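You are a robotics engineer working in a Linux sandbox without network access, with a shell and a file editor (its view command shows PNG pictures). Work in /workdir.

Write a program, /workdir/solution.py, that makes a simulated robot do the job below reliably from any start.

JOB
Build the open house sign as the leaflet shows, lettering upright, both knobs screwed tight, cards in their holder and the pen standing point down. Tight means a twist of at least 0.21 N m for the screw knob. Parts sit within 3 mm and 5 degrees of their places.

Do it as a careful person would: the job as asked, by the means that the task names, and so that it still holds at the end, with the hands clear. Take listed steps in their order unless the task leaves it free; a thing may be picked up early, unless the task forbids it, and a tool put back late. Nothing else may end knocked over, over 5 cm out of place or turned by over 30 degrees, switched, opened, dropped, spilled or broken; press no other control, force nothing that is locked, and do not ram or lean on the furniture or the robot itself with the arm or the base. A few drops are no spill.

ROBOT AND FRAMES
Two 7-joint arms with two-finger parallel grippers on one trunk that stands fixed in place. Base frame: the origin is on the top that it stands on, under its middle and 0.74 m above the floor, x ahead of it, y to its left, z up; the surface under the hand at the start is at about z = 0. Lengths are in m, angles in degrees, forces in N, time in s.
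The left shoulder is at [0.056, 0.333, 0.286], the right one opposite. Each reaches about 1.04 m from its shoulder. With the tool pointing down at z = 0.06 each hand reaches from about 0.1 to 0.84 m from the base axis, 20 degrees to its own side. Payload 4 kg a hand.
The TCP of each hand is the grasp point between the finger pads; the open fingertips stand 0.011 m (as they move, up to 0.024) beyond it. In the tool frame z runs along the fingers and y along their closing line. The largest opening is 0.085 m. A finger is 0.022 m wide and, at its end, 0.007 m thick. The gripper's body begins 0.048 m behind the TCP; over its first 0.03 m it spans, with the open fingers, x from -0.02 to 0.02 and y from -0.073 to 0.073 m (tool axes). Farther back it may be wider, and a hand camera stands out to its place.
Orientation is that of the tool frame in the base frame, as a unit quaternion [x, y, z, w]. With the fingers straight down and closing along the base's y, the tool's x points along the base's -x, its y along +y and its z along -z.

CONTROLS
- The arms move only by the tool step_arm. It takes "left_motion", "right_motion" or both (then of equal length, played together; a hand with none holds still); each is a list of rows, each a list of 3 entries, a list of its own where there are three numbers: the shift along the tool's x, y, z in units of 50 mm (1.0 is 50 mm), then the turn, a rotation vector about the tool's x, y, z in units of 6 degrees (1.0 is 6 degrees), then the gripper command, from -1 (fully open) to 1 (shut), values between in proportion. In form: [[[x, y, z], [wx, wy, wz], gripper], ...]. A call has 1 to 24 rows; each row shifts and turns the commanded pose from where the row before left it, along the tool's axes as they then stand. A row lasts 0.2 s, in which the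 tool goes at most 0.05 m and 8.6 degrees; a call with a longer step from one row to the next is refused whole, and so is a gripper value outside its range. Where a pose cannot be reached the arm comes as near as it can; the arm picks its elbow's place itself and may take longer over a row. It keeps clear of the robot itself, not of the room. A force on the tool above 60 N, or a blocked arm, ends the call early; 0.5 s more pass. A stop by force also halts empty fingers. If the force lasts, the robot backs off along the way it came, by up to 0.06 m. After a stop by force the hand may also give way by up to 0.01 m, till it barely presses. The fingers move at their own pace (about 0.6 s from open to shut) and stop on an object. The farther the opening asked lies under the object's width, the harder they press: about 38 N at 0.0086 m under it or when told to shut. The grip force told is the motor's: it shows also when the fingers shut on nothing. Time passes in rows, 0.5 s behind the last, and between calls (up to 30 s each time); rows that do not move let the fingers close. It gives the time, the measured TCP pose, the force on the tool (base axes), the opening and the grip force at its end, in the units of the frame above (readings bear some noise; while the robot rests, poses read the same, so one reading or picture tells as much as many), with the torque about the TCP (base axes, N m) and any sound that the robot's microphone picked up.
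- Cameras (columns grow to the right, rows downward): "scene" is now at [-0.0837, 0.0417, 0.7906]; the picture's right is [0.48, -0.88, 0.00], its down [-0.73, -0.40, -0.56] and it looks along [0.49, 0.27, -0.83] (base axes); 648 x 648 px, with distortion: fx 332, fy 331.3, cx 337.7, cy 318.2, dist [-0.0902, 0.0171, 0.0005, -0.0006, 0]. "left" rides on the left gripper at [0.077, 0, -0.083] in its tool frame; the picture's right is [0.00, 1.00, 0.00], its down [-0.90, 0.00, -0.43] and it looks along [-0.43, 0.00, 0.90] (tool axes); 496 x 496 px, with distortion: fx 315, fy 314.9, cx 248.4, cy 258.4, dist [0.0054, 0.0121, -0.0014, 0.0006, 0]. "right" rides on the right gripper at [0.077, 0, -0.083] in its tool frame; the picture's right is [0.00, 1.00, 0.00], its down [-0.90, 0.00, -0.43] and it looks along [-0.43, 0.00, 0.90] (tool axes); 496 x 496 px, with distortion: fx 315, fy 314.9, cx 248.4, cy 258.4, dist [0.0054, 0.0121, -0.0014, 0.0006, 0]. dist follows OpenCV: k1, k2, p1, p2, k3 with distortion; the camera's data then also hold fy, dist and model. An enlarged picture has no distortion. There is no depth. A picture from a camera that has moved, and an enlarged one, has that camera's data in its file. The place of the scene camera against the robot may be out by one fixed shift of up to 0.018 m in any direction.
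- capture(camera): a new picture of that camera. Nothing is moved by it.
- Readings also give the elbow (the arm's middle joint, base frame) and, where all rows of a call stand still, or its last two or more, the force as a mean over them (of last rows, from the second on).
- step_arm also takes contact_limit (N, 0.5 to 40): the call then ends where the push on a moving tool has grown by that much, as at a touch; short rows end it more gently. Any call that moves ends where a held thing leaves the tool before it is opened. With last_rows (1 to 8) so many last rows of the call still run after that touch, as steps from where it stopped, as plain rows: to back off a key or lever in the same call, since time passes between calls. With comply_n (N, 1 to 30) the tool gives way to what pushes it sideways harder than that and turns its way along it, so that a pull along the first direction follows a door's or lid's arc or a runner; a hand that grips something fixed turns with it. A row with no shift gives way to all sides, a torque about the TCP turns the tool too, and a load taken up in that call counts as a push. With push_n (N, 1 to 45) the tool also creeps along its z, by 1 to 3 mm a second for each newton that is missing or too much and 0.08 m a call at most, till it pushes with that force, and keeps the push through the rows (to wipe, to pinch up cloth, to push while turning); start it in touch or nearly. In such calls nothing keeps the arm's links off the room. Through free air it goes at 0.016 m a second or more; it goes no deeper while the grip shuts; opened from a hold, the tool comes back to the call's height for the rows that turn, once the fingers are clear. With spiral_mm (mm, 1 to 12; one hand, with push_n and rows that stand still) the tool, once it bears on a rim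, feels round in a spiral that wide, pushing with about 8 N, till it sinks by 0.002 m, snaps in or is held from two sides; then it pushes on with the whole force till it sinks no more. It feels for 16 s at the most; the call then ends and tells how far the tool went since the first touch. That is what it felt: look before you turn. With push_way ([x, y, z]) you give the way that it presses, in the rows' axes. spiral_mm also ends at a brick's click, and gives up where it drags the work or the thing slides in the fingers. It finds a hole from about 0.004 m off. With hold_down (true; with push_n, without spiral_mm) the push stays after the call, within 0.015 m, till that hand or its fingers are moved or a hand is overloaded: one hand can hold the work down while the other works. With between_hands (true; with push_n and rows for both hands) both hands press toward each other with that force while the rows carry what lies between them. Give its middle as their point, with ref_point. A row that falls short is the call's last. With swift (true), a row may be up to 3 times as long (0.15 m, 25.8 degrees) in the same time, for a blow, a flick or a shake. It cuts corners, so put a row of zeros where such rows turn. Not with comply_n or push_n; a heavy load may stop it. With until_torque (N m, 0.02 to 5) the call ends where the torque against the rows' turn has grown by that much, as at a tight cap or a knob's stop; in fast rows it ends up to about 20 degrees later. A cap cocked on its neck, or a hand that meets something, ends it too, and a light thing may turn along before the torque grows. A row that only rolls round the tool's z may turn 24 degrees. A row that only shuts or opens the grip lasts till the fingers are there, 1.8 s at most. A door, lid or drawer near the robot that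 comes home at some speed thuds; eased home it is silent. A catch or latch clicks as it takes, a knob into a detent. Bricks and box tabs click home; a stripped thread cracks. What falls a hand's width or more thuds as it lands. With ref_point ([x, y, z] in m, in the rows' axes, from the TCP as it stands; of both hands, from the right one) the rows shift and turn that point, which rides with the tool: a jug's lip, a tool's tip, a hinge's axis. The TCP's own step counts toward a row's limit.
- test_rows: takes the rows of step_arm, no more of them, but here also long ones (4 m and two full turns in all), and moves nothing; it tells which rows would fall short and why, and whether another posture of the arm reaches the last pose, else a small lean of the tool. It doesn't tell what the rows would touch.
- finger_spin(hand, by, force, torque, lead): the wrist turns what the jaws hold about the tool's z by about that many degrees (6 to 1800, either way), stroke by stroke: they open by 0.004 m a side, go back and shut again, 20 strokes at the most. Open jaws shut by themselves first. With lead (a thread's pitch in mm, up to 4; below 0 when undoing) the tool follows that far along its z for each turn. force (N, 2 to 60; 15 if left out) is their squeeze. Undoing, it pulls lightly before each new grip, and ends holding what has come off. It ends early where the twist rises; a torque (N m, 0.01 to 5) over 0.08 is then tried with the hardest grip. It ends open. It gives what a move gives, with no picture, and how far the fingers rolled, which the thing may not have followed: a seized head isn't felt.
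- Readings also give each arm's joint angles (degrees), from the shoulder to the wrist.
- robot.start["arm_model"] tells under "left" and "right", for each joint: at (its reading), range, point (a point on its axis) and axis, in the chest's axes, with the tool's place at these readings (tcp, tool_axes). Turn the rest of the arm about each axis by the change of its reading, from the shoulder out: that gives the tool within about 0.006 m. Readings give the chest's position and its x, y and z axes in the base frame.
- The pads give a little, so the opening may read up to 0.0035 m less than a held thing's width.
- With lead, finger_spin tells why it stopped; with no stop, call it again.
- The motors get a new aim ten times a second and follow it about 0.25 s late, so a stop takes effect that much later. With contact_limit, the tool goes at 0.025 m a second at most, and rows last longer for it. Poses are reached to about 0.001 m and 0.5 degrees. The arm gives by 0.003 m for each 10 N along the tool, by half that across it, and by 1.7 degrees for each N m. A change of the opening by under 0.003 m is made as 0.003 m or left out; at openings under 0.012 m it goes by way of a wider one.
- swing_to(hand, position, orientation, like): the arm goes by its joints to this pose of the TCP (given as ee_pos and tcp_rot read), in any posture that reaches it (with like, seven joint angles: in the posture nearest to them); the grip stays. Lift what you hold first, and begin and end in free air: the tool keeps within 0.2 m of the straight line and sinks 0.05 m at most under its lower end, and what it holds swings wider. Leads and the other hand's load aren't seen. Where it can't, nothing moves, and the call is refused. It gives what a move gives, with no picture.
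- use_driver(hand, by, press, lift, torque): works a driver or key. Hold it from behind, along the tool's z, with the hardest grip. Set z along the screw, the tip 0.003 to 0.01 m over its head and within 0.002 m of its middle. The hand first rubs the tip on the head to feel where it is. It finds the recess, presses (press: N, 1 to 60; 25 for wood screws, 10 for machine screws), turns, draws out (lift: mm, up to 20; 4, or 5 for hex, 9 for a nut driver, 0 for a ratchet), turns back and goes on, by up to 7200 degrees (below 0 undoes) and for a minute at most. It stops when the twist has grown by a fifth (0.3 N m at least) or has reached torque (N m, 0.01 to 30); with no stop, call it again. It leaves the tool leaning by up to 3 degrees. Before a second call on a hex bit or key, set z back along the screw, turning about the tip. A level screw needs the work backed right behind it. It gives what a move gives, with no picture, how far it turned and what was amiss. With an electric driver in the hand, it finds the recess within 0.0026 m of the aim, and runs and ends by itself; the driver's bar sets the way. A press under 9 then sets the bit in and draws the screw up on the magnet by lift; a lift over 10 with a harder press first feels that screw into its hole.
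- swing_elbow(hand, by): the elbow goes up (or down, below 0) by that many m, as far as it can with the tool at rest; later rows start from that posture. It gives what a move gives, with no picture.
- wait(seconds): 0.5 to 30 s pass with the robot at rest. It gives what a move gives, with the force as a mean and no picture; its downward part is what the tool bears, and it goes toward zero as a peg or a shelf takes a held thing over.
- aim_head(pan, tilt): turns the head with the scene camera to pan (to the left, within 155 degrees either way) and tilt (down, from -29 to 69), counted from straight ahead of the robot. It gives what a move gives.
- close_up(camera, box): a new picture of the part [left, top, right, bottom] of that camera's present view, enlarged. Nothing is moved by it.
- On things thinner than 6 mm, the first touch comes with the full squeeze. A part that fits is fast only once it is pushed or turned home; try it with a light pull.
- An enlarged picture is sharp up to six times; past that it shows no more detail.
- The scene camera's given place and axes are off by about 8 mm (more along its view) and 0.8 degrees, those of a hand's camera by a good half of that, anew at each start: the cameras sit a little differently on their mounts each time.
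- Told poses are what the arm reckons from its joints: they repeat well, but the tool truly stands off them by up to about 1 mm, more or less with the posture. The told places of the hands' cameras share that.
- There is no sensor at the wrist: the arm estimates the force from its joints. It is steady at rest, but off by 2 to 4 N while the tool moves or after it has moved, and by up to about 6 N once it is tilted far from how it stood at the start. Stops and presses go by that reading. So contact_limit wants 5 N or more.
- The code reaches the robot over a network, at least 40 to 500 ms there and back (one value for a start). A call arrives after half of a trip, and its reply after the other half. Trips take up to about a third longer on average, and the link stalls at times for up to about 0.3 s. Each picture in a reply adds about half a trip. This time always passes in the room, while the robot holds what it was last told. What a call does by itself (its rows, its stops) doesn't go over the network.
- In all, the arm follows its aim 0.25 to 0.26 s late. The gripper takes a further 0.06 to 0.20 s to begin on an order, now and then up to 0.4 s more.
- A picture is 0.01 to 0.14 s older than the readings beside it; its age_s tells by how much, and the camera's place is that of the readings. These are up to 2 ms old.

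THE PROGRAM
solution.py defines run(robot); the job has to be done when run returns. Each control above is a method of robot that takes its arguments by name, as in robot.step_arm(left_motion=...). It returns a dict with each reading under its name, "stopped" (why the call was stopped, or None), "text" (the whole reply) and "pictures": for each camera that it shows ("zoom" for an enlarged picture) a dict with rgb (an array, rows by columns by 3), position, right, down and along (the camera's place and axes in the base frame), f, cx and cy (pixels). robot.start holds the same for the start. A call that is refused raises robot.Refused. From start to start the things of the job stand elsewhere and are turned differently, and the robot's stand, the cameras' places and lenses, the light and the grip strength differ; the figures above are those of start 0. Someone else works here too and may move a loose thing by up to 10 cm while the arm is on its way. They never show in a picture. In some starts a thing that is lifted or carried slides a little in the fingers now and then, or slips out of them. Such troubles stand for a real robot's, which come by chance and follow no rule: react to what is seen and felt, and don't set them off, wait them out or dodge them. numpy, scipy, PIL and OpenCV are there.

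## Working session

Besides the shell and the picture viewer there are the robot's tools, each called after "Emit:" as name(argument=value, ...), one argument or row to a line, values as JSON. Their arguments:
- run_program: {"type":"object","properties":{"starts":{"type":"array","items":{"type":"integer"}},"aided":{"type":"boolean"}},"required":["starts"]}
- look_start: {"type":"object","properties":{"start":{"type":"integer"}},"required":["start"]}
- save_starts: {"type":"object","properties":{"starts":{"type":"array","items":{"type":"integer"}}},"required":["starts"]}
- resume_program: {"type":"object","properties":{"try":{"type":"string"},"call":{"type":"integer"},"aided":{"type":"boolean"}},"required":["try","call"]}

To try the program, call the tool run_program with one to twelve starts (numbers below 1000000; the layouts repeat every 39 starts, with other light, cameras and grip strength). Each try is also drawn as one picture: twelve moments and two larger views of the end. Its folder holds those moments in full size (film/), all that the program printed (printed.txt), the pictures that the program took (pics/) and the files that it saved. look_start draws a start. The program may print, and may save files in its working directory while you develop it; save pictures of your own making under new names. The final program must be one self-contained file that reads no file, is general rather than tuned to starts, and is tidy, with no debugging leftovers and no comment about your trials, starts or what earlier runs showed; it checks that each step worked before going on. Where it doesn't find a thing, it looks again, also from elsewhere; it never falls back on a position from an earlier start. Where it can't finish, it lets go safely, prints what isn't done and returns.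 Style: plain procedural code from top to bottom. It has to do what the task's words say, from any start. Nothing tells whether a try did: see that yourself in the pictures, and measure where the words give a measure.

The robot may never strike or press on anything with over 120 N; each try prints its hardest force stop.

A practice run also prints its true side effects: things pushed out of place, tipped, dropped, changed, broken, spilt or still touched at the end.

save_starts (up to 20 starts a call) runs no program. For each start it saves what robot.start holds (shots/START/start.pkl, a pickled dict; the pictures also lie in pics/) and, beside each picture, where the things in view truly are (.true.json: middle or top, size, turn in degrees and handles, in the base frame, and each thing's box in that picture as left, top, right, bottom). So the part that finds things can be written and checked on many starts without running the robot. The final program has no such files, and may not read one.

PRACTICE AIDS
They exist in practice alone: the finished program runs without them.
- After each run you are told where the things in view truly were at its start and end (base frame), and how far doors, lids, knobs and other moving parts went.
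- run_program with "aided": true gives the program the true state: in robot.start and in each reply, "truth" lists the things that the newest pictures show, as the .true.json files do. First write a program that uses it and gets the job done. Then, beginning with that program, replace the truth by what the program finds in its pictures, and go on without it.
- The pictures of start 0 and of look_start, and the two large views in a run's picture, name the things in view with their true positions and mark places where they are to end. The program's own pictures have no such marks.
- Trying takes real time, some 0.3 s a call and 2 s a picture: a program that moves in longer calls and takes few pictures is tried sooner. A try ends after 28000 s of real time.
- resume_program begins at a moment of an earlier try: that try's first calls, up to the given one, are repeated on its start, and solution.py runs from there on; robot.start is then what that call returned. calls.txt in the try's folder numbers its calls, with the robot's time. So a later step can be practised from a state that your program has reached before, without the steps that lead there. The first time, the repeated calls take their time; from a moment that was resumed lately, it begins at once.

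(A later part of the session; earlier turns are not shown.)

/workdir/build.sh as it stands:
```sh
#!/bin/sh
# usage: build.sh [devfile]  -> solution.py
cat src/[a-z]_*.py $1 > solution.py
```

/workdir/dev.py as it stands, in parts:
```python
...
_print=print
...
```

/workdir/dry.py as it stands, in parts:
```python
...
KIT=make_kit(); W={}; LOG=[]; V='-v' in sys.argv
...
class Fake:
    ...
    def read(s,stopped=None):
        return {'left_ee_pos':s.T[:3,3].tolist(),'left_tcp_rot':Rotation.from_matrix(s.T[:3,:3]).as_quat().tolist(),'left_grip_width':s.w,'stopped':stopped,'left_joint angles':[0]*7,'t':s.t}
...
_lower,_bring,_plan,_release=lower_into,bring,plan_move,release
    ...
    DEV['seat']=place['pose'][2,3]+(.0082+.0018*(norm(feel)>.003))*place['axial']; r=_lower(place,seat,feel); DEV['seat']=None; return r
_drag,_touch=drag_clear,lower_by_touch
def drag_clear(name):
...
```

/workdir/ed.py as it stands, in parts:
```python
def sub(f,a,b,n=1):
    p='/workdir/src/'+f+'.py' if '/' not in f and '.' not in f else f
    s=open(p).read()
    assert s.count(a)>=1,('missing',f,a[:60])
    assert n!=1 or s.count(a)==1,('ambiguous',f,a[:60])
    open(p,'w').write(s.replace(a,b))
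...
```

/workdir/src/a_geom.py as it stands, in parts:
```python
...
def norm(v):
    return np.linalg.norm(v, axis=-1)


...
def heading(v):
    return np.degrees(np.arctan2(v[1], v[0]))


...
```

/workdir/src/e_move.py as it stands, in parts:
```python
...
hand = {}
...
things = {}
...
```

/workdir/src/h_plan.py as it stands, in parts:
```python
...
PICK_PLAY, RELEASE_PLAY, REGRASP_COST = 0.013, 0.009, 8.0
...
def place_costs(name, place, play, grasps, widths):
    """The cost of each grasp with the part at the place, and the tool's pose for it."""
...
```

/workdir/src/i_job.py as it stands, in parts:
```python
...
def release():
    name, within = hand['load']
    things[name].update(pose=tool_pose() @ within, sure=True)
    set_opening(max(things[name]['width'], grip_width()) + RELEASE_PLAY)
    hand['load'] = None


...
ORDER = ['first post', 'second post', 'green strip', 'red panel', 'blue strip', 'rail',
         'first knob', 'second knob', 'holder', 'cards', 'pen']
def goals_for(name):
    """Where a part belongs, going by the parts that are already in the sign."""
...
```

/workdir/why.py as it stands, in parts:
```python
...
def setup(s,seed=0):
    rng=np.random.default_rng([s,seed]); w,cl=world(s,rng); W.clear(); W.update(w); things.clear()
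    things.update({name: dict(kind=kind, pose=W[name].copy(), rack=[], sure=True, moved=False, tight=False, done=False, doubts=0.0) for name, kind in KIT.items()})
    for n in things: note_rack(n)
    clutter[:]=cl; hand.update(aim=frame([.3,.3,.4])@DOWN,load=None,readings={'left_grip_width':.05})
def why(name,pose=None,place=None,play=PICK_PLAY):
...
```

```bash
cd /workdir && sed -n 1,330p src/i_job.py
```

```text
# ---------------------------------------------------------------- looking closely

LOOSE = ('first knob', 'second knob', 'holder', 'cards')


def camera_over(spot, height, yaw):
    """The tool's pose with the camera looking straight down at a spot."""
    return frame([*spot[:2], height]) @ turn(Z, yaw) @ DOWN @ turn(Z, 90) @ inv(MOUNT)


def view_of(target, distance, yaw, slant=0):
    """An easy, clear pose of the tool from which the camera looks at a point, turned and slanted about as asked."""
    options = grid(steps(-180, 165, 15), steps(-40, 40, 10))
    overhead = camera_over(target + 0.12 * distance * X, target[2] + distance, 0)
    tools = np.array([about(target, turn(Z, a) @ turn(Y, b)) @ overhead for a, b in options])
    costs = strain(tools) + (wrap(options[:, 0] - yaw) / 30) ** 2 + ((options[:, 1] - slant) / 15) ** 2
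    costs += 20 * hidden(target + 0.015 * Z, (tools @ MOUNT)[:, :3, 3], obstacles())
    costs[clearance(tools, carried_balls(), obstacles()) < 0.025] = np.inf
    if costs.min() == np.inf:
        raise Trouble('there is no place to look from')
    return tools[np.argmin(costs)]


def look_from(tool, points=None):
    travel(tool)
    settle()
    return look('left', points)


def look_around(round_number):
    """Pictures of the whole work area in front of the left arm; each round from other places."""
    turn_by, radius = [(0, 0.36), (20, 0.3), (-20, 0.42)][round_number % 3]
    views = []
    for bearing, yaw in ((-50, 90), (3, 180), (50, -90)):
        spot = SHOULDER + apply(turn(Z, bearing + turn_by), (radius + 0.04 * (bearing != 3)) * X)
        views.append(look_from(camera_over(spot, 0.55, yaw + turn_by)))
    return views


def calibrate_hand_camera():
    """Finds the mat, the base and the camera's true place on the hand. Gives the pictures of the whole work area."""
    for round_number in range(3):
        lenses['left'] = dict(error=np.eye(4), doubt=0.005, tint=None)
        things['mat']['pose'] = things['base']['pose'] = None
        views = look_around(round_number)
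        if not spot('mat', views, SHOULDER + 0.3 * X, 0.3):
            continue
        lenses['left']['tint'] = mat_tint(views)
        by_tint = [dict(view, image=view['tint'][..., :2].copy(), faint=0.1) for view in views]
        calibrate('left', by_tint, ['mat'], 0.007, 0.03, 0.007)
        if (spot('base', views, things['mat']['pose'][:3, 3], 0.35)
                and calibrate('left', views, ['mat', 'base'], 0.003, 0.005, 0.003) > 0.6):
            return views
    raise Trouble('the mat and the base were not found')


def calibrate_head_camera():
    """Finds the head camera's true place from the mat and the base, with the arm out of its way.

    Gives its picture of the whole work area, and closer ones of the mat's thirds."""
    thirds = [apply(things['mat']['pose'], grid([-0.14, 0.14], [y - 0.12, y + 0.12], [0, 0.1])) for y in (-0.24, 0, 0.24)]
    for bearing in (90, 70, 50):
        lenses['scene'] = dict(error=np.eye(4), doubt=0.015, tint=None)
        travel(camera_over(SHOULDER + apply(turn(Z, bearing), 0.42 * X), 0.55, bearing - 140))
        settle()
        views = [look('scene', body_points('mat'), 0.12)] + [look('scene', points, 0.03) for points in thirds]
        lenses['scene']['tint'] = mat_tint(views[:1])
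        if calibrate_from_afar(views[2]) and calibrate('scene', views, ['mat', 'base'], 0.015, 0.008, 0) > 0.5:
            lenses['scene']['doubt'] = 0.002
            return views
    raise Trouble('the head camera does not show the base')


def survey():
    """Finds the mat, the base, the cameras' true places, the parts and whatever else stands about."""
    far = calibrate_hand_camera()
    whole, *thirds = calibrate_head_camera()
    for name in list(things)[2:]:
        spot(name, far + [whole], things['mat']['pose'][:3, 3], 0.5)
        note_rack(name)
    near = [look_from(view_of(things['base']['pose'][:3, 3], 0.25, yaw, slant), body_points('base'))
            for yaw, slant in ((-90, -10), (180, -30), (90, 0))]
    calibrate('left', near + far, ['base'], 0.003, 0.004, 0.003)
    calibrate('left', near + far, ['mat', 'base'], 0.002, 0.001, 0.002)
    lenses['left']['doubt'] = 0.0015
    standing = ['base'] + [name for name in things if things[name]['rack']]
    for sigma, reach in ((0.008, 0.006), (0.004, 0.002)):
        calibrate('scene', near + far + thirds, standing, sigma, reach, 0.003)
    for name in list(things)[:1:-1]:
        if things[name]['pose'] is None or name in LOOSE:
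            locate(name)
    clutter[:] = find_clutter(far)


def note_rack(name):
    """A part that stands upright and was never moved stands in its rack, if its kind has one."""
    thing = things[name]
    if thing['kind']['rack'] and not thing['moved'] and thing['pose'] is not None and thing['pose'][2, 2] > 0.99:
        if len(thing['kind']['bare']) and thing['pose'][:3, 0] @ things['base']['pose'][:3, 0] < 0:
            thing['pose'] = thing['pose'] @ turn(Z, 180)
        thing['rack'] = placed(thing['pose'], thing['kind']['rack'])
        sunk = max(S[2, 3] + half[2] for S, half in thing['rack']) - body_points(name)[:, 2].min()
        thing['homes'] = [make_place(thing['pose'] @ stand, sunk, give=3) for stand in thing['kind']['stands']]


def look_at(name, distance, aside):
    """Goes to where the camera has a good view of a thing, as far as its place is known."""
    at = apply(things[name]['pose'], things[name]['kind']['middle'])
    travel(view_of(at, distance + norm(things[name]['kind']['outline'][1]), heading(at - SHOULDER) + 180 + aside, -25))


def locate(name):
    """Measures a thing from two sides. If it is not where it was thought to be, looks round there, then everywhere."""
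    thing, shunned = things[name], []
    move([raised(hand['aim'], 0.1)], pace=0.03)
    for attempt in range(6):
        if thing['pose'] is not None:
            side = 40 * np.sign(wrap(heading(hand['aim'][:3, 0]) - heading(thing['pose'][:3, 3] - SHOULDER)))
            look_at(name, 0.22, side)
            settle()
            first = look('left', body_points(name), 0.04)
            look_at(name, 0.22, -side)
            if inspect(name, [first]):
                return
            at = apply(thing['pose'], thing['kind']['middle'])
            shunned = [solid(at - 0.03, at + 0.03)] * (attempt in (2, 4))
        if attempt == 0 and thing['pose'] is not None:
            look_at(name, 0.4, 0)
            spot(name, both_views(at[None], 0.25), at, 0.2)
        elif attempt < 5:
            views = look_around(attempt) + [look('scene', body_points('mat'), 0.12)]
            spot(name, views, things['mat']['pose'][:3, 3], 0.55, shunned)
    raise Trouble('the %s was not found' % name)


def both_views(points, margin):
    settle()
    return [look(camera, points, margin) for camera in ('left', 'scene')]


def convincing(found):
    return found['share'] > 0.5 and found['share'] + found['paint'] > 0.85


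def inspect(name, earlier=()):
    """Measures a thing with both cameras from where the hand is now. Tells whether it was seen."""
    thing = things[name]
    views = [*earlier, *both_views(body_points(name), 0.012 if thing['sure'] else 0.04)]
    found = judge(name, [thing['pose']], views)
    if not thing['sure'] or found['share'] < 0.7 or not convincing(found):
        other = judge(name, candidates(name, views), views)
        found = other if other['score'] > found['score'] + 0.06 * thing['sure'] else found
    thing['sure'] = convincing(found)
    if thing['sure']:
        thing['pose'] = found['pose']
        note_rack(name)
    return thing['sure']


def confirm(name):
    """Checks with the hand's camera that a thing is still where it was measured, and trims that place."""
    thing = things[name]
    settle()
    found = fit_thing(name, thing['pose'], [look('left', body_points(name))], [0.001, 0.001, 0, 0, 0, 1], 0.003)
    thing['sure'] = convincing(found)
    if thing['sure']:
        thing['pose'] = found['pose']
    return thing['sure']


def measure_load(hosts=()):
    """Measures how the part sits in the fingers. Gives the shift and turn by which its hosts look to be off."""
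    name, within = hand['load']
    thing = things[name]
    thing['pose'] = hand['aim'] @ within
    views = both_views(np.vstack([body_points(name), body_points(name) - 0.03 * Z * bool(hosts)]), 0.015)
    check_load()
    tool, sigma = views[0]['told'] @ inv(MOUNT), [0.002, 0.0004, 0.002, 0.4, 2, 0.4]
    thing['pose'] = tool @ within
    found = fit_thing(name, thing['pose'], views, sigma, 0.003, tool, hosts)
    if found['share'] < 0.7:
        pads, pitch = tool @ frame(0.012 * Z), min(np.degrees(0.004 / thing['kind']['outline'][1].max()), 10)
        thing['pose'] = tool @ thing['gripped']
        for slips in (grid([-0.006, 0, 0.006], [0], [0, 0.006, 0.012], [0], [-20, -10, 0, 10, 20], [0]),
                      grid([-0.003, 0, 0.003], [0], [-0.003, 0, 0.003], [0], [-pitch, 0, pitch], [0])):
            guesses = [pads @ nudge(slip) @ inv(pads) @ thing['pose'] for slip in slips]
            thing['pose'] = best_fit(name, guesses, views, sigma, 0.004, tool)['pose']
        other = fit_thing(name, thing['pose'], views, sigma, 0.002, tool, hosts)
        found = other if other['score'] > found['score'] + 0.08 else found
    slides = [found['pose'] @ frame(slide) for slide in thing['kind']['slides'] if 0 < norm(slide) < 0.013]
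    other = fit_thing(name, best_fit(name, slides, views, sigma, 0.002, tool)['pose'], views, sigma, 0.002, tool, hosts)
    found = other if other['score'] > found['score'] + 0.04 else found
    if found['share'] > 0.4:
        hand['load'] = name, inv(tool) @ found['pose']
    thing['pose'] = tool @ hand['load'][1]
    if found['amiss'] > 0.7:
        raise Trouble('the %s is not where it was' % ' or the '.join(hosts))
    if not hosts:
        return np.eye(4)
    spots = np.array([things[host]['pose'][:3, 3] for host in hosts])
    lines = [each[-1] - each[0] for each in (spots, spots + found['shifts'])]
    return shifted(about(spots.mean(0), turn(Z, heading(lines[1]) - heading(lines[0]))), found['shifts'].mean(0))


# ---------------------------------------------------------------- taking and placing

TWIST, PITCH = 0.29, 1.25  # N m, mm
KNOB_GRIP = 0.033
WIDTH_DOUBT = 0.0035
FEELS = 0.0012 * np.array([0 * X, 0 * X, X, -X, Y, -Y, X + Y, -X - Y, X - Y, Y - X, 2 * X, -2 * X])


def still_held():
    return grip_width() > 0.4 * things[hand['load'][0]]['width']


def check_load():
    if not still_held():
        raise Trouble('the %s has slipped out of the fingers' % hand['load'][0])


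def hover_over(name, tool, width):
    """The tool's pose raised until the fingers are well above a part."""
    lowest = apply(tool, balls_at(width)[:, :3])[:, 2].min()
    return shifted(tool, Z * (body_points(name)[:, 2].max() + 0.028 - lowest))


def approach(name, goals):
    """Goes over a part and measures it from there. Gives the plan for gripping it."""
    onward, seen = {}, False
    for _ in range(6):
        plan = plan_move(name, goals, onward)
        clear = backed_off(plan['tool'], plan['start']['way'][-1])
        hover = backed_off(clear, max(hover_over(name, clear, plan['width'])[2, 3] - clear[2, 3], 0) * Z)
        off = offset(inv(hand['aim']) @ hover)
        hand['opening'] = plan['opening']
        if seen and norm(off[:3]) < 0.025 and norm(off[3:]) < 16:
            move([hover])
            return plan
        travel(hover)
        seen = confirm(name) or inspect(name)
        if not seen:
            locate(name)
    raise Trouble('the %s could not be measured' % name)


def take(name, goals):
    """Grips a part and lifts it. Gives the place where it is to go."""
    thing, plan = things[name], approach(name, goals)
    way = [backed_off(plan['tool'], shift) for shift in plan['start']['way']]
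    hand['way out'] = way[1:]
    move(way[:0:-1])
    follow(way[:1], contact_limit=10)
    if norm(hand['aim'][:3, 3] - plan['tool'][:3, 3]) > 0.002:
        raise Trouble('the fingers met something on the way to the ' + name)
    thing.update(width=plan['width'], moved=True, gripped=inv(plan['tool']) @ plan['start']['pose'])
    if not -WIDTH_DOUBT < set_opening(0) - plan['width'] < WIDTH_DOUBT + 0.008 * plan['askew']:
        set_opening(plan['opening'])
        raise Trouble('the %s is not rightly between the fingers' % name)
    hand['load'] = name, thing['gripped']
    move(way[1:], pace=0.015)
    hand['way out'] = []
    return plan['place']


def drag_clear(name):
    """Presses the shut fingers on a part that they cannot get round, and draws it to where it has more room."""
    thing, (tool, shift) = things[name], plan_drag(name)
    planned, hand['opening'] = thing['pose'], 0
    travel(shifted(tool, 0.05 * Z))
    if not (confirm(name) or inspect(name)) or norm(apply(thing['pose'] - planned, thing['kind']['middle'])) > 0.006:
        raise Trouble('the %s is not where it was' % name)
    hand['way out'] = [hand['aim']]
    lower_by_touch()
    follow([shifted(hand['aim'], shift)], pace=0.006, push_n=6, push_way=(-hand['aim'][2, :3]).tolist())
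    thing.update(pose=shifted(thing['pose'], shift), moved=True, sure=False, drags=thing['drags'] + 1)
    hand['aim'], hand['way out'] = tool_pose(), []
    move([shifted(hand['aim'], 0.06 * Z)], pace=0.02)


def holding_at(pose):
    return pose @ inv(hand['load'][1])


def lower_into(place, seat, feel):
    """Lines the part up just over its seat, aside by feel (in the tool's axes), and lowers it.

    Gives how far short of the seat it stopped; the whole entry if one of its ends was held back."""
    entry, seat = place['entry'], shifted(seat, hand['aim'][:3, :3] @ feel * [1, 1, 0])
    above = holding_at(shifted(seat, (entry + 0.004) * Z))
    height = max(hand['aim'][2, 3], above[2, 3] + 0.002)
    move([raised(hand['aim'], height), raised(above, height), above], pace=0.01)
    settle()
    seat = shifted(seat, np.clip(above[:3, 3] - tool_pose()[:3, 3], -0.002, 0.002) * [1, 1, 0])
    before = hand['load'][1]
    for left in [entry - 0.036, -0.003] if entry > 0.04 else [-0.003]:
        stopped = follow([shifted(seat, left * Z) @ inv(before)], contact_limit=7)
        check_load()
        if len(place['hosts']) > 1 or place['hosts'] and norm((seat - holding_at(seat))[:2, 3]) > 0.025:
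            measure_load()
            if norm(offset(inv(before) @ hand['load'][1])[3:]) > 2.5:
                return entry
        if stopped:
            break
    return (tool_pose() @ before)[2, 3] - seat[2, 3]


def start_on_thread(name, place, seat):
    """Feels the top of the stud, seeks the spot where the knob sinks below that, and gives it a first twist."""
    top = lower_into(place, seat, 0.0045 * Y)
    if abs(top - place['entry']) > 0.004 or not any(lower_into(place, seat, feel) < top - 0.0011 for feel in FEELS):
        raise Trouble('the %s does not catch its stud' % name)
    follow([about(apply(hand['aim'], hand['load'][1][:3, 3]), turn(Z, -20)) @ hand['aim']], push_n=5)
    hand['aim'] = tool_pose()


def lower_by_touch():
    lowest = apply(hand['aim'], balls_at(grip_width())[:, :3])[:, 2].min()
    follow([shifted(hand['aim'], -lowest * Z)], contact_limit=6)


def put(name, place):
    """Carries the part to a place, lines it up and lowers it until it is seated, or has started on its thread."""
    way, entry = place['way'], place['entry']
    travel(holding_at(shifted(place['pose'], way[-1] + 0.015 * Z * (not entry))))
    hand['way out'] = [holding_at(shifted(place['pose'], shift)) for shift in way[1:]]
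    if len(way) > 2:
        move(hand['way out'][:1], pace=0.015)
    for feel, share in zip(FEELS, steps(0.3, 0.6, 0.06)):
```

```bash
cd /workdir && sed -n 330,570p src/i_job.py
```

```text
    for feel, share in zip(FEELS, steps(0.3, 0.6, 0.06)):
        correction, seat = measure_load(place['hosts']), leaning_place(place)
        if seat is None:
            if entry:
                raise Trouble('the %s has slid too far in the fingers' % name)
            return lower_by_touch()
        if place['axial']:
            return start_on_thread(name, place, correction @ seat)
        if lower_into(place, correction @ seat, feel) < np.clip(share * entry, 0.0022, 0.006) or not entry:
            return
        move([raised(hand['aim'], holding_at(shifted(seat, way[1]))[2, 3])], pace=0.015)
    raise Trouble('the %s does not go in' % name)


def release():
    name, within = hand['load']
    things[name].update(pose=tool_pose() @ within, sure=True)
    set_opening(max(things[name]['width'], grip_width()) + RELEASE_PLAY)
    hand['load'] = None


def withdraw(name, way=(0 * Z,)):
    """Takes the open fingers off a part, along a place's way."""
    path = [shifted(hand['aim'], shift) for shift in way]
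    top = hover_over(name, path[-1], things[name]['width'])[2, 3]
    hand['way out'] = path + [raised(path[-1], top)]
    move(hand['way out'], pace=0.02)
    hand['way out'] = []


def set_down(name):
    """Puts the held part back in its rack, or on a free spot."""
    thing = things[name]
    place = place_for_load(thing['homes']) or place_for_load(resting_places(name, thing['kind']['rests']))
    if place is None:
        raise Trouble('the %s cannot be put down as it is held' % name)
    put(name, place)
    release()
    withdraw(name, place['way'])
    inspect(name)


def on_stud(name, goals):
    pose = things[name]['pose']
    offs = [pose[:3, 3] - goal['pose'][:3, 3] for goal in goals if goal['axial']]
    return pose[2, 2] > 0.98 and any(norm(off[:2]) < 0.004 and -0.003 < off[2] < 0.0115 for off in offs)


def screw_tight(name):
    """Grips a knob that stands on its stud from straight above, and turns it until it holds the twist twice running."""
    thing = things[name]
    tools = frame(thing['pose'][:3, 3] + KNOB_GRIP * Z) @ turn(Z, heading(hand['aim'][:3, 0])) @ np.array(ALL_ROUND) @ DOWN
    tool = tools[np.argmin(strain(tools) + norm(tools[:, :3, 0] - hand['aim'][:3, 0]))]
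    hand['opening'] = thing['width'] + PICK_PLAY
    if norm(tool[:3, 3] - hand['aim'][:3, 3]) > 0.02:
        travel(hover_over(name, tool, thing['width']))
    hand['way out'] = [hover_over(name, tool, thing['width'])]
    if follow([tool], contact_limit=10):
        raise Trouble('the fingers met something on the way to the ' + name)
    reached = False
    for _ in range(8):
        spun = hand['robot'].finger_spin(hand='left', by=90 if reached else 1800, force=15, torque=TWIST, lead=PITCH)
        hand['readings'] = spun
        sunk, hand['aim'] = hand['aim'][2, 3] - tool_pose()[2, 3], tool_pose()
        thing['pose'][2, 3] = hand['aim'][2, 3] - KNOB_GRIP
        before, reached = reached, 'torque asked' in (spun['stopped'] or '')
        if before and reached:
            thing['tight'] = True
            return
        if spun['fingers rolled'] > 600 and sunk < 0.0008:
            break
    raise Trouble('the %s does not get tight' % name)


def in_place(name, goals):
    """Whether a part sits at one of the goals, and is tight if it is screwed on."""
    thing, kind, pose = things[name], things[name]['kind'], things[name]['pose']
    for goal in (goal for goal in goals if not goal['cost']):
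        for twin in kind['twins']:
            there = goal['pose'] @ twin
            turned = angle(pose[:3, 2], there[:3, 2]) if kind['twins'] is ALL_ROUND else norm(offset(inv(there) @ pose)[3:])
            if norm(apply(pose, kind['middle']) - apply(there, kind['middle'])) < 0.0028 and turned < 4.5:
                return thing['tight'] or not goal['axial']
    return False


def recover(name):
    """After a trouble: notes a part that is lost or a grasp that failed, and gets the hand back out into free air."""
    settle()
    hand['aim'] = tool_pose()
    thing, grasps = things[name], things[name]['kind']['grasps']
    if hand['load'] and not still_held():
        thing['pose'] = hand['aim'] @ hand['load'][1]
        thing['pose'][2, 3] -= body_points(name)[:, 2].min() - MAT_TOP
        hand['load'] = None
    elif thing['grasp']:
        thing['doubts'] += 3.0 * (norm((grasps - grasps[thing['grasp']]).reshape(-1, 16)) < 0.3)
    thing.update(sure=False, grasp=[])
    ahead = [pose for pose in hand['way out'] if pose[2, 3] > hand['aim'][2, 3]]
    hand['way out'] = []
    if ahead:
        follow([raised(hand['aim'], ahead[0][2, 3])] + ahead[1:], pace=0.015, contact_limit=15)


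def find_sign_again():
    """Looks whether the base is still where it was; if not, finds it anew, with all that is built on it."""
    before = things['base']['pose']
    look_at('base', 0.26, 0)
    views = both_views(body_points('base'), 0.06)
    if fit_thing('base', before, views, [0.0005, 0.0005, 0, 0, 0, 0.2], 0.001)['share'] > 0.55:
        return
    if not spot('base', views, before[:3, 3], 0.12) or calibrate('left', views[:1], ['base'], 0, 0.003, 0.003) < 0.55:
        things['base']['pose'] = before
    for thing in things.values():
        if thing['done']:
            thing['pose'] = things['base']['pose'] @ inv(before) @ thing['pose']


def advance(name, goals):
    """Takes a part one step toward its goals: out of a corner, to a rest, to a goal, or down its stud."""
    if not on_stud(name, goals):
        try:
            place = take(name, goals)
        except NoGrip:
            if things[name]['drags'] == 3:
                raise
            return drag_clear(name)
        put(name, place_for_load([place]) or place)
        release()
        if not place['axial']:
            return withdraw(name, place['way'])
    screw_tight(name)
    withdraw(name)


def bring(name, goals_of, done):
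    """Brings a part to one of its goals, by way of rests if need be, until it is seen to be done."""
    last_trouble = None
    for _ in range(12):
        try:
            if hand['load']:
                set_down(name)
                find_sign_again()
            if not things[name]['sure']:
                locate(name)
            goals = things[name]['goals'] = goals_of(name)
            if done(name, goals):
                return
            advance(name, goals)
            inspect(name)
        except Trouble as trouble:
            recover(name)
            if isinstance(trouble, NoGrip) and isinstance(last_trouble, NoGrip):
                raise
            print('%s; trying again' % trouble)
            last_trouble = trouble
    raise Trouble('the %s is not in its place' % name)


def give_up():
    """Puts down whatever the hand still holds: properly if it can, else straight down until it touches."""
    name = hand['load'][0]
    try:
        set_down(name)
    except Trouble:
        recover(name)
    if hand['load']:
        lower_by_touch()
        release()


# ---------------------------------------------------------------- the job

ORDER = ['first post', 'second post', 'green strip', 'red panel', 'blue strip', 'rail',
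         'first knob', 'second knob', 'holder', 'cards', 'pen']


def goals_for(name):
    """Where a part belongs, going by the parts that are already in the sign."""
    base = things['base']['pose']
    posts = ('first post', 'second post')
    if name in posts:
        seats = [base @ frame([POST_X, -POST_Y, 0]), base @ frame([POST_X, POST_Y, 0]) @ turn(Z, 180)]
        other = things[posts[name == posts[0]]]['pose']
        return [make_place(seat, 0.018, ['base'], give=2) for seat in seats if norm(seat[:3, 3] - other[:3, 3]) > 0.02]
    tops = [apply(things[post]['pose'], POST_HEIGHT * Z) for post in posts]
    if name.endswith('knob'):
        other = things['second knob' if name == 'first knob' else 'first knob']['pose']
        return [make_place(frame([*top[:2], base[2, 3] + POST_HEIGHT + 0.01]), 0.009, [post], give=2, axial=True)
                for post, top in zip(posts, tops) if norm(top - other[:3, 3]) > 0.03]
    if name == 'pen':
        return [make_place(base @ frame(PEN_HOLE), 0.018, ['base'], give=2)]
    if name in ('holder', 'cards'):
        seat, aside = base @ frame(RECESS), -0.02 * base[:3, 0]
        if name == 'holder':
            leaning = seat @ frame([0.0005, 0, 0.0018]) @ turn(Y, -8)
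            return [make_place(pose, 0.007, ['base'], aside, cost, 3) for pose, cost in ((seat, 0), (leaning, 0.5))]
        seat = frame([*apply(things['holder']['pose'], 0.028 * Z)[:2], seat[2, 3] + 0.004], base[:3, :3])
        return [make_place(seat @ turn(Y, -lean), 0.024, ['holder'], aside, 0.2 * lean ** 2, 3) for lean in (0, 2.5, 5)]
    height = {'green strip': 0, 'red panel': 0.03, 'blue strip': 0.116, 'rail': POST_HEIGHT}[name]
    line = (tops[1] - tops[0]) * np.sign((tops[1] - tops[0]) @ base[:3, 1])
    seat = frame([*np.mean(tops, 0)[:2], base[2, 3] + height]) @ turn(Z, heading(line) - 90)
    return [make_place(seat, STUD_TOP - height, posts, give=1.2 if name == 'red panel' else 2.5)]


def stand_knobs_up():
    """Stands the knobs on their feet while there is still room to get at them from the side."""
    for name in ('first knob', 'second knob'):
        try:
            bring(name, lambda knob: resting_places(knob, UPRIGHT), lambda knob, _: things[knob]['pose'][2, 2] > 0.98)
        except NoGrip:
            print('The %s is left lying until there is more room.' % name)


def build():
    for name in ORDER:
        if not things[name]['done']:
            bring(name, goals_for, in_place)
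            things[name]['done'] = True


def run(robot):
    hand.update(robot=robot, readings=robot.start, opening=WIDEST, load=None)
    hand['aim'], hand['way out'] = tool_pose(), []
    for name, kind in make_kit().items():
        things[name] = dict(kind=kind, pose=None, rack=[], homes=[], goals=[], grasp=[], doubts=0.0, drags=0,
                            sure=False, moved=False, tight=False, done=False)
    try:
        park_right_arm()
        move([raised(hand['aim'], 0.42)])
        survey()
        stand_knobs_up()
        build()
    except Trouble as trouble:
        print('Stopped: %s. Not in place: %s.' % (trouble, ', '.join(name for name in ORDER if not things[name]['done'])))
    if hand['load']:
        give_up()
    follow([lifted(hand['aim'], 0.38)], contact_limit=20)
```

```bash
cd /workdir && cat src/e_move.py && cat dev.py && cat dd.sh why.py ed.py
```

```text
# ---------------------------------------------------------------- moving the left arm

# robot, readings, aim (the commanded pose), opening, load (a part's name and its pose in the tool's frame),
# way out (the poses that lead from a tight place into free air)
hand = {}
# by name: kind, pose (None while unknown), the solids of its rack, and how far the work on it has come
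things = {}
# solids for whatever else stands on the table
clutter = []


class Trouble(Exception):
    """A step did not work."""


class NoGrip(Trouble):
    """A part lies where the fingers cannot get at it."""


def tool_pose(side='left'):
    readings = hand['readings']
    return frame(readings[side + '_ee_pos'], Rotation.from_quat(readings[side + '_tcp_rot']).as_matrix())


def grip_width():
    return hand['readings']['left_grip_width']


def rows_along(start, path, grip, pace=0.04):
    rows = []
    for goal in path:
        shift, spin = goal[:3, 3] - start[:3, 3], offset(inv(start) @ goal)[3:]
        count = int(max(1, np.ceil(norm(shift) / pace), np.ceil(norm(spin) / 7.5)))
        for i in range(count):
            axes = (start @ nudge(np.r_[0, 0, 0, spin * i / count]))[:3, :3]
            rows.append([(axes.T @ shift / count / 0.05).tolist(), (spin / count / 6).tolist(), grip])
        start = goal
    return rows


def grip_command():
    return float(np.clip(1 - 2 * hand['opening'] / WIDEST, -1, 1))


def follow(path, pace=0.04, **options):
    """Takes the tool through the poses. Gives why it was stopped, or None."""
    rows = rows_along(hand['aim'], path, grip_command(), pace)
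    for i in range(0, len(rows), 24):
        hand['readings'] = hand['robot'].step_arm(left_motion=rows[i:i + 24], **options)
        stopped = hand['readings']['stopped']
        if stopped:
            settle()
            hand['aim'] = tool_pose()
            return stopped
    hand['aim'] = path[-1]
    return None


def move(path, **options):
    """Like follow, where the whole way has to be free."""
    stopped = follow(path, **options)
    if stopped:
        raise Trouble('the arm was stopped: ' + stopped)
    miss = offset(inv(path[-1]) @ tool_pose())
    if norm(miss[:3]) > 0.006 or norm(miss[3:]) > 2:
        raise Trouble('the arm fell short of its aim')


def settle():
    hand['readings'] = hand['robot'].wait(seconds=0.5)


def set_opening(width):
    """Opens or shuts the fingers, and gives the opening that they reach."""
    hand['opening'] = min(width, WIDEST)
    follow([hand['aim']])
    return grip_width()


def walls():
    """The table stands in a corner: solids beyond the mat's far side and beyond its left end."""
    if things['mat']['pose'] is None:
        return []
    x, y = body_points('mat')[:, :2].max(0) + ROOM_ROUND_MAT
    return [solid([x + 0.025, -2, 0], [2, 2, 2]), solid([-2, y, 0], [2, 2, 2])]


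def obstacles(*leave_out):
    """The solids that the hand has to keep clear of."""
    return ROBOT_BODY + RIGHT_ARM + walls() + clutter + racks() + hulls(*leave_out)


def carried_balls():
    balls = balls_at(grip_width())
    if not hand['load']:
        return balls
    name, within = hand['load']
    points = apply(within, things[name]['kind']['skin'])
    return np.vstack([balls, np.c_[points, np.full(len(points), 0.001)]])


def raised(T, z):
    return shifted(T, Z * max(z - T[2, 3], 0))


def lifted(T, z):
    """The pose raised toward a height, as far as the wrist can keep the tool's attitude."""
    poses = np.array([raised(T, height) for height in steps(T[2, 3], max(z, T[2, 3]), 0.01)])
    joints = joints_for(poses)
    easy = (joints[:, 4] < 114) & (joints[:, 2] > 8) & (joints[:, 2] < 145) & (np.abs(joints[:, 3]) < 120)
    return poses[max(np.argmin(np.r_[easy, False]) - 1, 0)]


def route(goal):
    """The lowest clear way to a pose: straight up, across by the joints, in an arch if need be, straight down."""
    start, balls = hand['aim'], carried_balls()
    solids = obstacles(hand['load'] and hand['load'][0])
    best, best_gap = None, 0.003
    for arch, crest in [(0, 0.5), *grid([12, 24, 36], [0.5, 0.15, 0.85])]:
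        for z in steps(min(start[2, 3], goal[2, 3], 0.55), 0.56, 0.015):
            ends = np.array([lifted(start, z), lifted(goal, z)])
            joints = joints_for(ends)
            length = max(np.abs(joints[1] - joints[0]).max() / 2, 100 * norm(ends[1, :3, 3] - ends[0, :3, 3]))
            joints = np.linspace(*joints, 2 + int(length + 2 * arch))
            joints[:, 1] -= np.interp(np.linspace(0, 1, len(joints)), [0, crest, 1], [0, arch, 0])
            across = tools_for(joints)
            gap = clearance(across, balls, solids).min()
            if gap > best_gap + 0.0002 * arch and np.allclose(across[[0, -1]], ends, atol=1e-4):
                best, best_gap = [ends[0], *across[3:-2:3], ends[1]], gap
            if best_gap > 0.02:
                return best
        if best is not None and best_gap > 0.02 - 0.0006 * arch:
            break
    if best is None:
        raise Trouble('there is no clear way for the arm')
    return best


def square_elbow():
    """Brings the elbow back over the arm's line, which keeps the wrist's joints where they were planned."""
    j1, j2, j4, j5, j6, j7 = joints_for(hand['aim'][None])[0].tolist()
    room = clearance(hand['aim'][None], carried_balls(), obstacles(hand['load'] and hand['load'][0]))[0]
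    if abs(hand['readings']['left_joint angles'][2]) > 20 and room > 0.02:
        try:
            hand['readings'] = hand['robot'].swing_to(
                hand='left', position=hand['aim'][:3, 3].tolist(), like=[j1, j2, 0, j4, j5, j6, j7],
                orientation=Rotation.from_matrix(hand['aim'][:3, :3]).as_quat().tolist())
        except hand['robot'].Refused:
            pass


def travel(goal):
    path = route(goal)
    if path[0][2, 3] > hand['aim'][2, 3] + 0.002:
        move(path[:1])
    move(path[1:])
    square_elbow()
    if goal[2, 3] < hand['aim'][2, 3] - 0.0001:
        move([goal], pace=0.03)


def park_right_arm():
    """Lifts the right hand, then swings it off to its own side."""
    start, shoulder = tool_pose('right'), SHOULDER * [1, -1, 1]
    swings = np.linspace(0, -25 - heading(start[:3, 3] - shoulder), 9)
    rows = rows_along(start, [about(shoulder, turn(Z, swing)) @ raised(start, 0.42) for swing in swings], -1)
    for i in range(0, len(rows), 24):
        hand['readings'] = hand['robot'].step_arm(right_motion=rows[i:i + 24])

# ================= development hooks
import pickle, time, os, traceback
OUT=open('log.txt','w'); np.set_printoptions(precision=2,suppress=True,linewidth=220)
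DEV=dict(calls=0,truth=[],n=0,pics=0)
TRUE={'first post':'grooved post','second post':'grooved post','green strip':'green sign strip','red panel':'red sign panel','blue strip':'blue sign strip','rail':'cap rail','first knob':'screw knob','second knob':'screw knob','holder':'card holder','cards':'business card pack','pen':'guest pen','base':'sign base'}
def say(*a): print('%3d %5.1f'%(DEV['calls'],hand['readings']['t']),*a,file=OUT,flush=True)
def brief(name,pose):
    k=things[name]['kind']; m=apply(pose,k['middle']+([0,0,0.001] if 'post' in name else 0))
    s='(%.4f %.4f %.4f y%.1f t%.1f)'%(*m,heading(pose[:3,1] if abs(pose[2,2])>.8 else pose[:3,2]),angle(pose[:3,2],Z))
    c=[t for t in DEV['truth'] if t['name']==TRUE.get(name)]
    if c:
        t=min(c,key=lambda t:norm(m-t['centre'])); s+=' err%s T[y%g t%g]'%(((m-t['centre'])*1e3).round(1),t['yaw'],t['tilt'])
    return s
def mm(T): return (offset(T)*[1e3,1e3,1e3,1,1,1]).round(1)
class Spy:
    def __init__(s,r): s.r=r; s.start=r.start; s.Refused=r.Refused
    def __getattr__(s,k):
        def f(**a):
            try: out=getattr(s.r,k)(**a)
            except s.r.Refused as e: DEV['calls']+=1; say('REFUSED',k,e); raise
            DEV['calls']+=1
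            if out.get('truth'): DEV['truth']=out['truth']
            if k=='close_up': DEV['pics']+=1
            if out.get('stopped'): say('   stop:',k,'contact' if 'as much as was asked' in out['stopped'] else out['stopped'][:110],'F',out.get('left_wrist_force'),'w',out.get('left_grip_width'))
            if k=='finger_spin': say('   spin:',out.get('fingers rolled'),out['left_ee_pos'],out['left_ft_torque'])
            if k.startswith('swing'): say('   swing',hand['readings']['left_joint angles'],'->',out['left_joint angles'])
            snd=[v for kk,v in out.items() if 'sound' in kk or 'heard' in kk]
            if snd: say('   SOUND',snd)
            return out
        return f
def hook(name,after=None,before=None):
    f=globals()[name]
    def g(*a,**k):
        if before: before(*a,**k)
        t=time.process_time()
        try: r=f(*a,**k)
        except Trouble as e:
            if not getattr(e,'said',0): say('TROUBLE in',name,':',e); e.said=1
            raise
        DEV['dt']=time.process_time()-t
        if after: after(r,*a,**k)
        return r
    globals()[name]=g
_make_view=make_view
VIEWS={}
def make_view(picture,camera,blind):
    v=_make_view(picture,camera,blind); v['id']=DEV['calls']; VIEWS[v['id']]=(camera,[b.astype(np.float32) for b in blind],dict(lenses[camera])); return v
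def state():
    return dict(things={n:{k:v for k,v in t.items() if k!='kind'} for n,t in things.items()},clutter=list(clutter),hand={k:v for k,v in hand.items() if k not in('robot','readings')},width=hand['readings']['left_grip_width'],truth=DEV['truth'],call=DEV['calls'],lenses={k:dict(v) for k,v in lenses.items()})
REC=[]; DEV['depth']=0
def show_fit(r,name,guesses,views,sigma,reach,axes=None,hosts=()):
    if len(views)<4: say('   fit',name,'pic',views[0]['id'],'n',len(guesses),'sh %.2f p %.2f'%(r['share'],r['paint']),brief(name,r['pose']),'amiss %.2f'%r['amiss'] if hosts else '')
    REC.append(dict(state(),what='fit',name=name,result=r,guesses=guesses,views=[v['id'] for v in views],sigma=sigma,reach=reach,axes=axes,hosts=hosts))
def bf_after(*a): DEV['depth']=0; show_fit(*a)
hook('best_fit',bf_after,lambda *a:DEV.update(depth=1))
hook('fit_thing',lambda r,name,guess,*a:DEV['depth'] or show_fit(r,name,[guess],*a))
hook('spot',lambda r,name,*a:say('spot',name,r and brief(name,things[name]['pose']),'%.1fs'%DEV['dt']))
hook('calibrate',lambda r,c,v,*a:len(v)==1 or say('calibrate %.2f'%r,c,mm(lenses[c]['error']),brief('base',things['base']['pose']) if things['base']['pose'] is not None else ''))
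def tl(T): return '(%.3f %.3f %.3f lean %.0f cam %.0f)'%(*T[:3,3],angle(T[:3,2],-Z),heading(T[:3,0]))
def plan_after(r,name,goals,onward):
    say('plan',name,'cost %.1f'%r['cost'],'tool',tl(r['tool']),'grasp',mm(things[name]['kind']['grasps'][things[name]['grasp'][0]])[:3],'w%.0f'%(r['width']*1e3),'askew'*int(r['askew']),'to',r['place']['pose'][:3,3].round(3).tolist(),'t%.0f'%angle(r['place']['pose'][:3,2],Z),'%.1fs'%DEV['dt'])
hook('plan_move',plan_after,lambda name,goals,onward:REC.append(dict(state(),what='plan',name=name,goals=goals)))
def ml_before(*a): DEV['within']=hand['load'][1]
hook('measure_load',lambda r,*a:say('load moved',mm(hand['load'][1]@inv(DEV['within'])),'host shift',mm(inv(tool_pose())@r@tool_pose()),'w',hand['readings']['left_grip_width']),ml_before)
hook('lower_into',lambda r,*a:say('lowered short %.1f'%(r*1e3),'feel',a[2]*1e3,'off',((tool_pose()@hand['load'][1])[:2,3]-a[1][:2,3])*1e3,tl(tool_pose()),'F',hand['readings']['left_wrist_force']))
hook('bring',None,lambda name,*a:(say('=== bring',name),REC.append(dict(state(),what='bring',name=name))))
hook('set_opening',lambda r,w:say('grip %.3f -> %.4f'%(w,r),hand['readings']['left_finger_force']))
hook('in_place',lambda r,name,goals:things[name]['moved'] and say('in place' if r else 'NOT IN PLACE',name,mm(inv(min(goals,key=lambda g:norm(g['pose'][:3,3]-things[name]['pose'][:3,3]))['pose'])@things[name]['pose'])))
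hook('plan_drag',lambda r,name:say('drag',name,tl(r[0]),r[1]*1e3))
for _n in ('take','put','move','route','locate','inspect'): hook(_n)
_run=run
def resume(robot):
    import glob
    d,call=open('/workdir/resume.txt').read().split(); d=glob.glob('/workdir/runs/'+d+'*')[0]
    r=[r for r in pickle.load(open(d+'/rec.pkl','rb'))[0] if r['call']==int(call) and r['what'] in('bring','plan')][0]
    first=pickle.load(open(d+'/first.pkl','rb')); pickle.dump(first,open('first.pkl','wb'))
    kit=make_kit(); things.update({n:dict({'tight':False,'homes':[],'drags':0}|t,kind=kit[n],doubts=0.0,grasp=[],done=n in ORDER[:ORDER.index(r['name'])] and t['moved']) for n,t in r['things'].items()})
    clutter[:]=r['clutter']; lenses.update(r['lenses']); hand.update({'way out':[]}|r['hand'],robot=robot,readings=robot.start)
    for n in things: note_rack(n)
    robot.start=dict(robot.start,pictures=first); DEV['calls']=int(call)
    try: build()
    except Trouble as e: say('STOPPED',e)
    follow([raised(hand['aim'], 0.38)], contact_limit=20)
def run(robot):
    try:
        if robot.start['t']>0: resume(Spy(robot))
        else: pickle.dump(robot.start['pictures'],open('first.pkl','wb')); _run(Spy(robot))
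    except Exception: traceback.print_exc(file=OUT); OUT.flush(); raise
    finally:
        T={}
        for cam in ('left','scene'):
            for t in robot.capture(camera=cam).get('truth',[]): T[t['name'],tuple(t['centre'])]=t
        pickle.dump(list(T.values()),open('end.pkl','wb'))
        pickle.dump((REC,VIEWS),open('rec.pkl','wb')); say('END cpu %.0f pics %d'%(time.process_time(),DEV['pics']))
_print=print
def print(*a,**k):
    if k: _print(*a,**k)
    else: say('PRINT',*a)
#!/bin/bash
# dd.sh seed layouts...
seed=$1; shift; a=(); b=(); i=0
for x in "$@"; do if (( i % 2 )); then b+=($x); else a+=($x); fi; i=$((i+1)); done
export OMP_NUM_THREADS=1 OPENBLAS_NUM_THREADS=1
cd /workdir; python dry.py $seed ${a[@]} > /tmp/d0.txt 2>&1 & python dry.py $seed ${b[@]} > /tmp/d1.txt 2>&1; wait; cat /tmp/d0.txt /tmp/d1.txt | sort -n | cut -c1-200
exec(open('/workdir/dry.py').read().split("if __name__")[0])
def setup(s,seed=0):
    rng=np.random.default_rng([s,seed]); w,cl=world(s,rng); W.clear(); W.update(w); things.clear()
    things.update({name: dict(kind=kind, pose=W[name].copy(), rack=[], sure=True, moved=False, tight=False, done=False, doubts=0.0) for name, kind in KIT.items()})
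    for n in things: note_rack(n)
    clutter[:]=cl; hand.update(aim=frame([.3,.3,.4])@DOWN,load=None,readings={'left_grip_width':.05})
def why(name,pose=None,place=None,play=PICK_PLAY):
    k=things[name]['kind']; place=place or make_place(things[name]['pose'],.035)
    tools=(place['pose']@np.array(k['twins'])[:,None]@k['grasps']); wd=np.broadcast_to(k['widths'],tools.shape[:2])
    fair=(tools[...,2,2]<-.45)&(abs(tools[...,2,1])<.5); t=tools[fair]; wd=wd[fair]; ok=strain(t)<np.inf
    _print('fair',len(t),'reach',ok.sum()); t=t[ok]; wd=wd[ok]
    _print(' floor',(clearance(t,balls_at(wd+play),[])>.001).sum())
    for lab,sol in [('robot',ROBOT_BODY),('walls',walls()),('clutter',clutter),('racks',racks())]+[(n,placed(things[n]['pose'],things[n]['kind']['hull'])) for n in things if n!=name]:
        c=(clearance(t,balls_at(wd+play),sol)>.001).sum()
        if c<(clearance(t,balls_at(wd+play),[])>.001).sum(): _print('  ',lab,c)
    _print(' all',(clearance(t,balls_at(wd+play),obstacles(name))>.001).sum(),'with way',(tool_costs(t,wd,place,play,obstacles(name))<np.inf).sum())
def sub(f,a,b,n=1):
    p='/workdir/src/'+f+'.py' if '/' not in f and '.' not in f else f
    s=open(p).read()
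    assert s.count(a)>=1,('missing',f,a[:60])
    assert n!=1 or s.count(a)==1,('ambiguous',f,a[:60])
    open(p,'w').write(s.replace(a,b))
def fn(f,name,new):
    import re
    p='/workdir/src/'+f+'.py'; s=open(p).read()
    m=re.search(r'^def '+name+r'\(.*?(?=^\S|\Z)',s[s.index('def '+name+'('):],re.S|re.M) 
    i=s.index('\ndef '+name+'(')+1
    m=re.search(r'\n\n\n(?=\S)|\n\Z',s[i:])
    open(p,'w').write(s[:i]+new.strip('\n')+s[i+m.start():])
```

```bash
cd /workdir && python - <<'E'
from ed import *
sub('dry.py',"_drag,_touch=drag_clear,lower_by_touch","""def release():
    name=hand['load'][0]; _release()
    for g in things[name]['goals']:
        if not g['cost'] and g['hosts'] and not g['axial'] and norm(g['pose'][:3,3]-W[name][:3,3])<.005:
            W[name]=min((g['pose']@t for t in KIT[name]['twins']),key=lambda p:np.abs(p-W[name]).sum())
_drag,_touch=drag_clear,lower_by_touch""")
sub('why.py',"rack=[], sure=True,","rack=[], homes=[], goals=[], grasp=[], drags=0, sure=True,")
E
./build.sh dev.py
cat > t1.py <<'E'
exec(open('/workdir/why.py').read())
setup(0)
B=things['base']['pose']
for n in ORDER[:8]:
    g=goals_for(n); things[n]['pose']=g[0]['pose']
name='holder'; k=things[name]['kind']
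goals=goals_for(name)
np.set_printoptions(precision=2,suppress=True,linewidth=200)
for g in goals:
    c,t=place_costs(name,g,RELEASE_PLAY,k['grasps'],k['widths'])
    tot=c+k['costs']
    for i in np.argsort(tot)[:6]:
        G=k['grasps'][i]; _print('tot %.1f place %.1f kind %.1f'%(tot[i],c[i],k['costs'][i]),G[:3,3]*1e3,'z',G[:3,2],'y',G[:3,1],'w',k['widths'][i],'cam',heading(t[i][:3,0]))
    _print('central')
    m=np.where((k['asides']<0.012)&(k['grasps'][:,2,2]<-0.9)&(k['widths']<0.027))[0]
    for i in m[np.argsort(tot[m])[:8]]:
        G=k['grasps'][i]; _print('tot %.1f place %.1f kind %.1f'%(tot[i],c[i],k['costs'][i]),G[:3,3]*1e3,'z',G[:3,2],'y',G[:3,1],'w',k['widths'][i],'cam',heading(t[i][:3,0]))
E
python t1.py
```

```text
tot 7.1 place 4.5 kind 2.6 [ 0. 48. 37.] z [ 0.   -0.71 -0.71] y [1. 0. 0.] w 0.026 cam 90.0
tot 9.8 place 8.2 kind 1.5 [ 0. 48. 32.] z [ 0.   -0.79 -0.61] y [1. 0. 0.] w 0.026 cam 90.0
tot 11.0 place 8.6 kind 2.3 [ 0. 48. 37.] z [ 0.   -0.61 -0.79] y [1. 0. 0.] w 0.026 cam 90.0
tot inf place inf kind 1.3 [26. 24. 14.] z [-0.71  0.71  0.  ] y [0. 0. 1.] w 0.028 cam -135.0
tot inf place inf kind 1.3 [26. 24. 14.] z [-0.71  0.71  0.  ] y [ 0.  0. -1.] w 0.028 cam 45.0
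tot inf place inf kind 0.9 [26. 24. 14.] z [-0.87  0.5   0.  ] y [0. 0. 1.] w 0.028 cam -120.00000000000001
central
tot inf place inf kind 0.1 [ 0. -8.  7.] z [ 0.   -0.38 -0.92] y [1. 0. 0.] w 0.026 cam 90.0
tot inf place inf kind 0.1 [ 0. -8.  7.] z [ 0.   -0.38 -0.92] y [-1. -0.  0.] w 0.026 cam -90.0
tot inf place inf kind 0.1 [ 0. -8.  7.] z [ 0.   -0.26 -0.97] y [1. 0. 0.] w 0.026 cam 90.0
tot inf place inf kind 0.1 [ 0. -8.  7.] z [ 0.   -0.26 -0.97] y [-1. -0.  0.] w 0.026 cam -90.0
tot inf place inf kind 0.1 [ 0. -8.  7.] z [ 0.   -0.13 -0.99] y [1. 0. 0.] w 0.026 cam 90.0
tot inf place inf kind 0.1 [ 0. -8.  7.] z [ 0.   -0.13 -0.99] y [-1. -0.  0.] w 0.026 cam -90.0
tot inf place inf kind 0.1 [ 0. -8.  7.] z [ 0.  0. -1.] y [1. 0. 0.] w 0.026 cam 90.0
tot inf place inf kind 0.1 [ 0. -8.  7.] z [ 0.  0. -1.] y [-1. -0.  0.] w 0.026 cam -90.0
tot 5.4 place 4.4 kind 1.1 [  0. -16.  37.] z [ 0.   -0.71 -0.71] y [1. 0. 0.] w 0.026 cam 82.07686194246993
tot 5.7 place 4.4 kind 1.4 [ 0. 32. 37.] z [ 0.   -0.71 -0.71] y [1. 0. 0.] w 0.026 cam 82.07686194246993
tot 5.7 place 4.4 kind 1.4 [  0. -24.  37.] z [ 0.   -0.71 -0.71] y [1. 0. 0.] w 0.026 cam 82.07686194246993
tot 5.9 place 3.5 kind 2.4 [ 0. 32. 37.] z [ 0.   -0.79 -0.61] y [1. 0. 0.] w 0.026 cam 79.71979544551618
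tot 5.9 place 3.5 kind 2.4 [  0. -24.  37.] z [ 0.   -0.79 -0.61] y [1. 0. 0.] w 0.026 cam 79.71979544551618
tot 5.9 place 5.4 kind 0.6 [ 0. -8. 37.] z [ 0.   -0.61 -0.79] y [1. 0. 0.] w 0.026 cam 83.90441264771962
central
tot 6.9 place 6.8 kind 0.2 [ 0.  8. 37.] z [ 0.   -0.38 -0.92] y [1. 0. 0.] w 0.026 cam 86.7006996209681
tot 7.3 place 7.2 kind 0.1 [ 0.  0. 37.] z [ 0.   -0.38 -0.92] y [1. 0. 0.] w 0.026 cam 86.7006996209681
tot inf place inf kind 0.1 [ 0. -8.  7.] z [ 0.   -0.26 -0.97] y [1. 0. 0.] w 0.026 cam 87.8643543573135
tot inf place inf kind 0.1 [ 0. -8.  7.] z [ 0.   -0.38 -0.92] y [1. 0. 0.] w 0.026 cam 86.7006996209681
tot inf place inf kind 0.1 [ 0. -8.  7.] z [ 0.   -0.13 -0.99] y [1. 0. 0.] w 0.026 cam 88.95031631644073
tot inf place inf kind 0.1 [ 0. -8.  7.] z [ 0.   -0.13 -0.99] y [-1. -0.  0.] w 0.026 cam -91.04968368355927
tot inf place inf kind 0.1 [ 0. -8.  7.] z [ 0.  0. -1.] y [1. 0. 0.] w 0.026 cam 90.0
tot inf place inf kind 0.1 [ 0. -8.  7.] z [ 0.   -0.38 -0.92] y [-1. -0.  0.] w 0.026 cam -93.2993003790319
```

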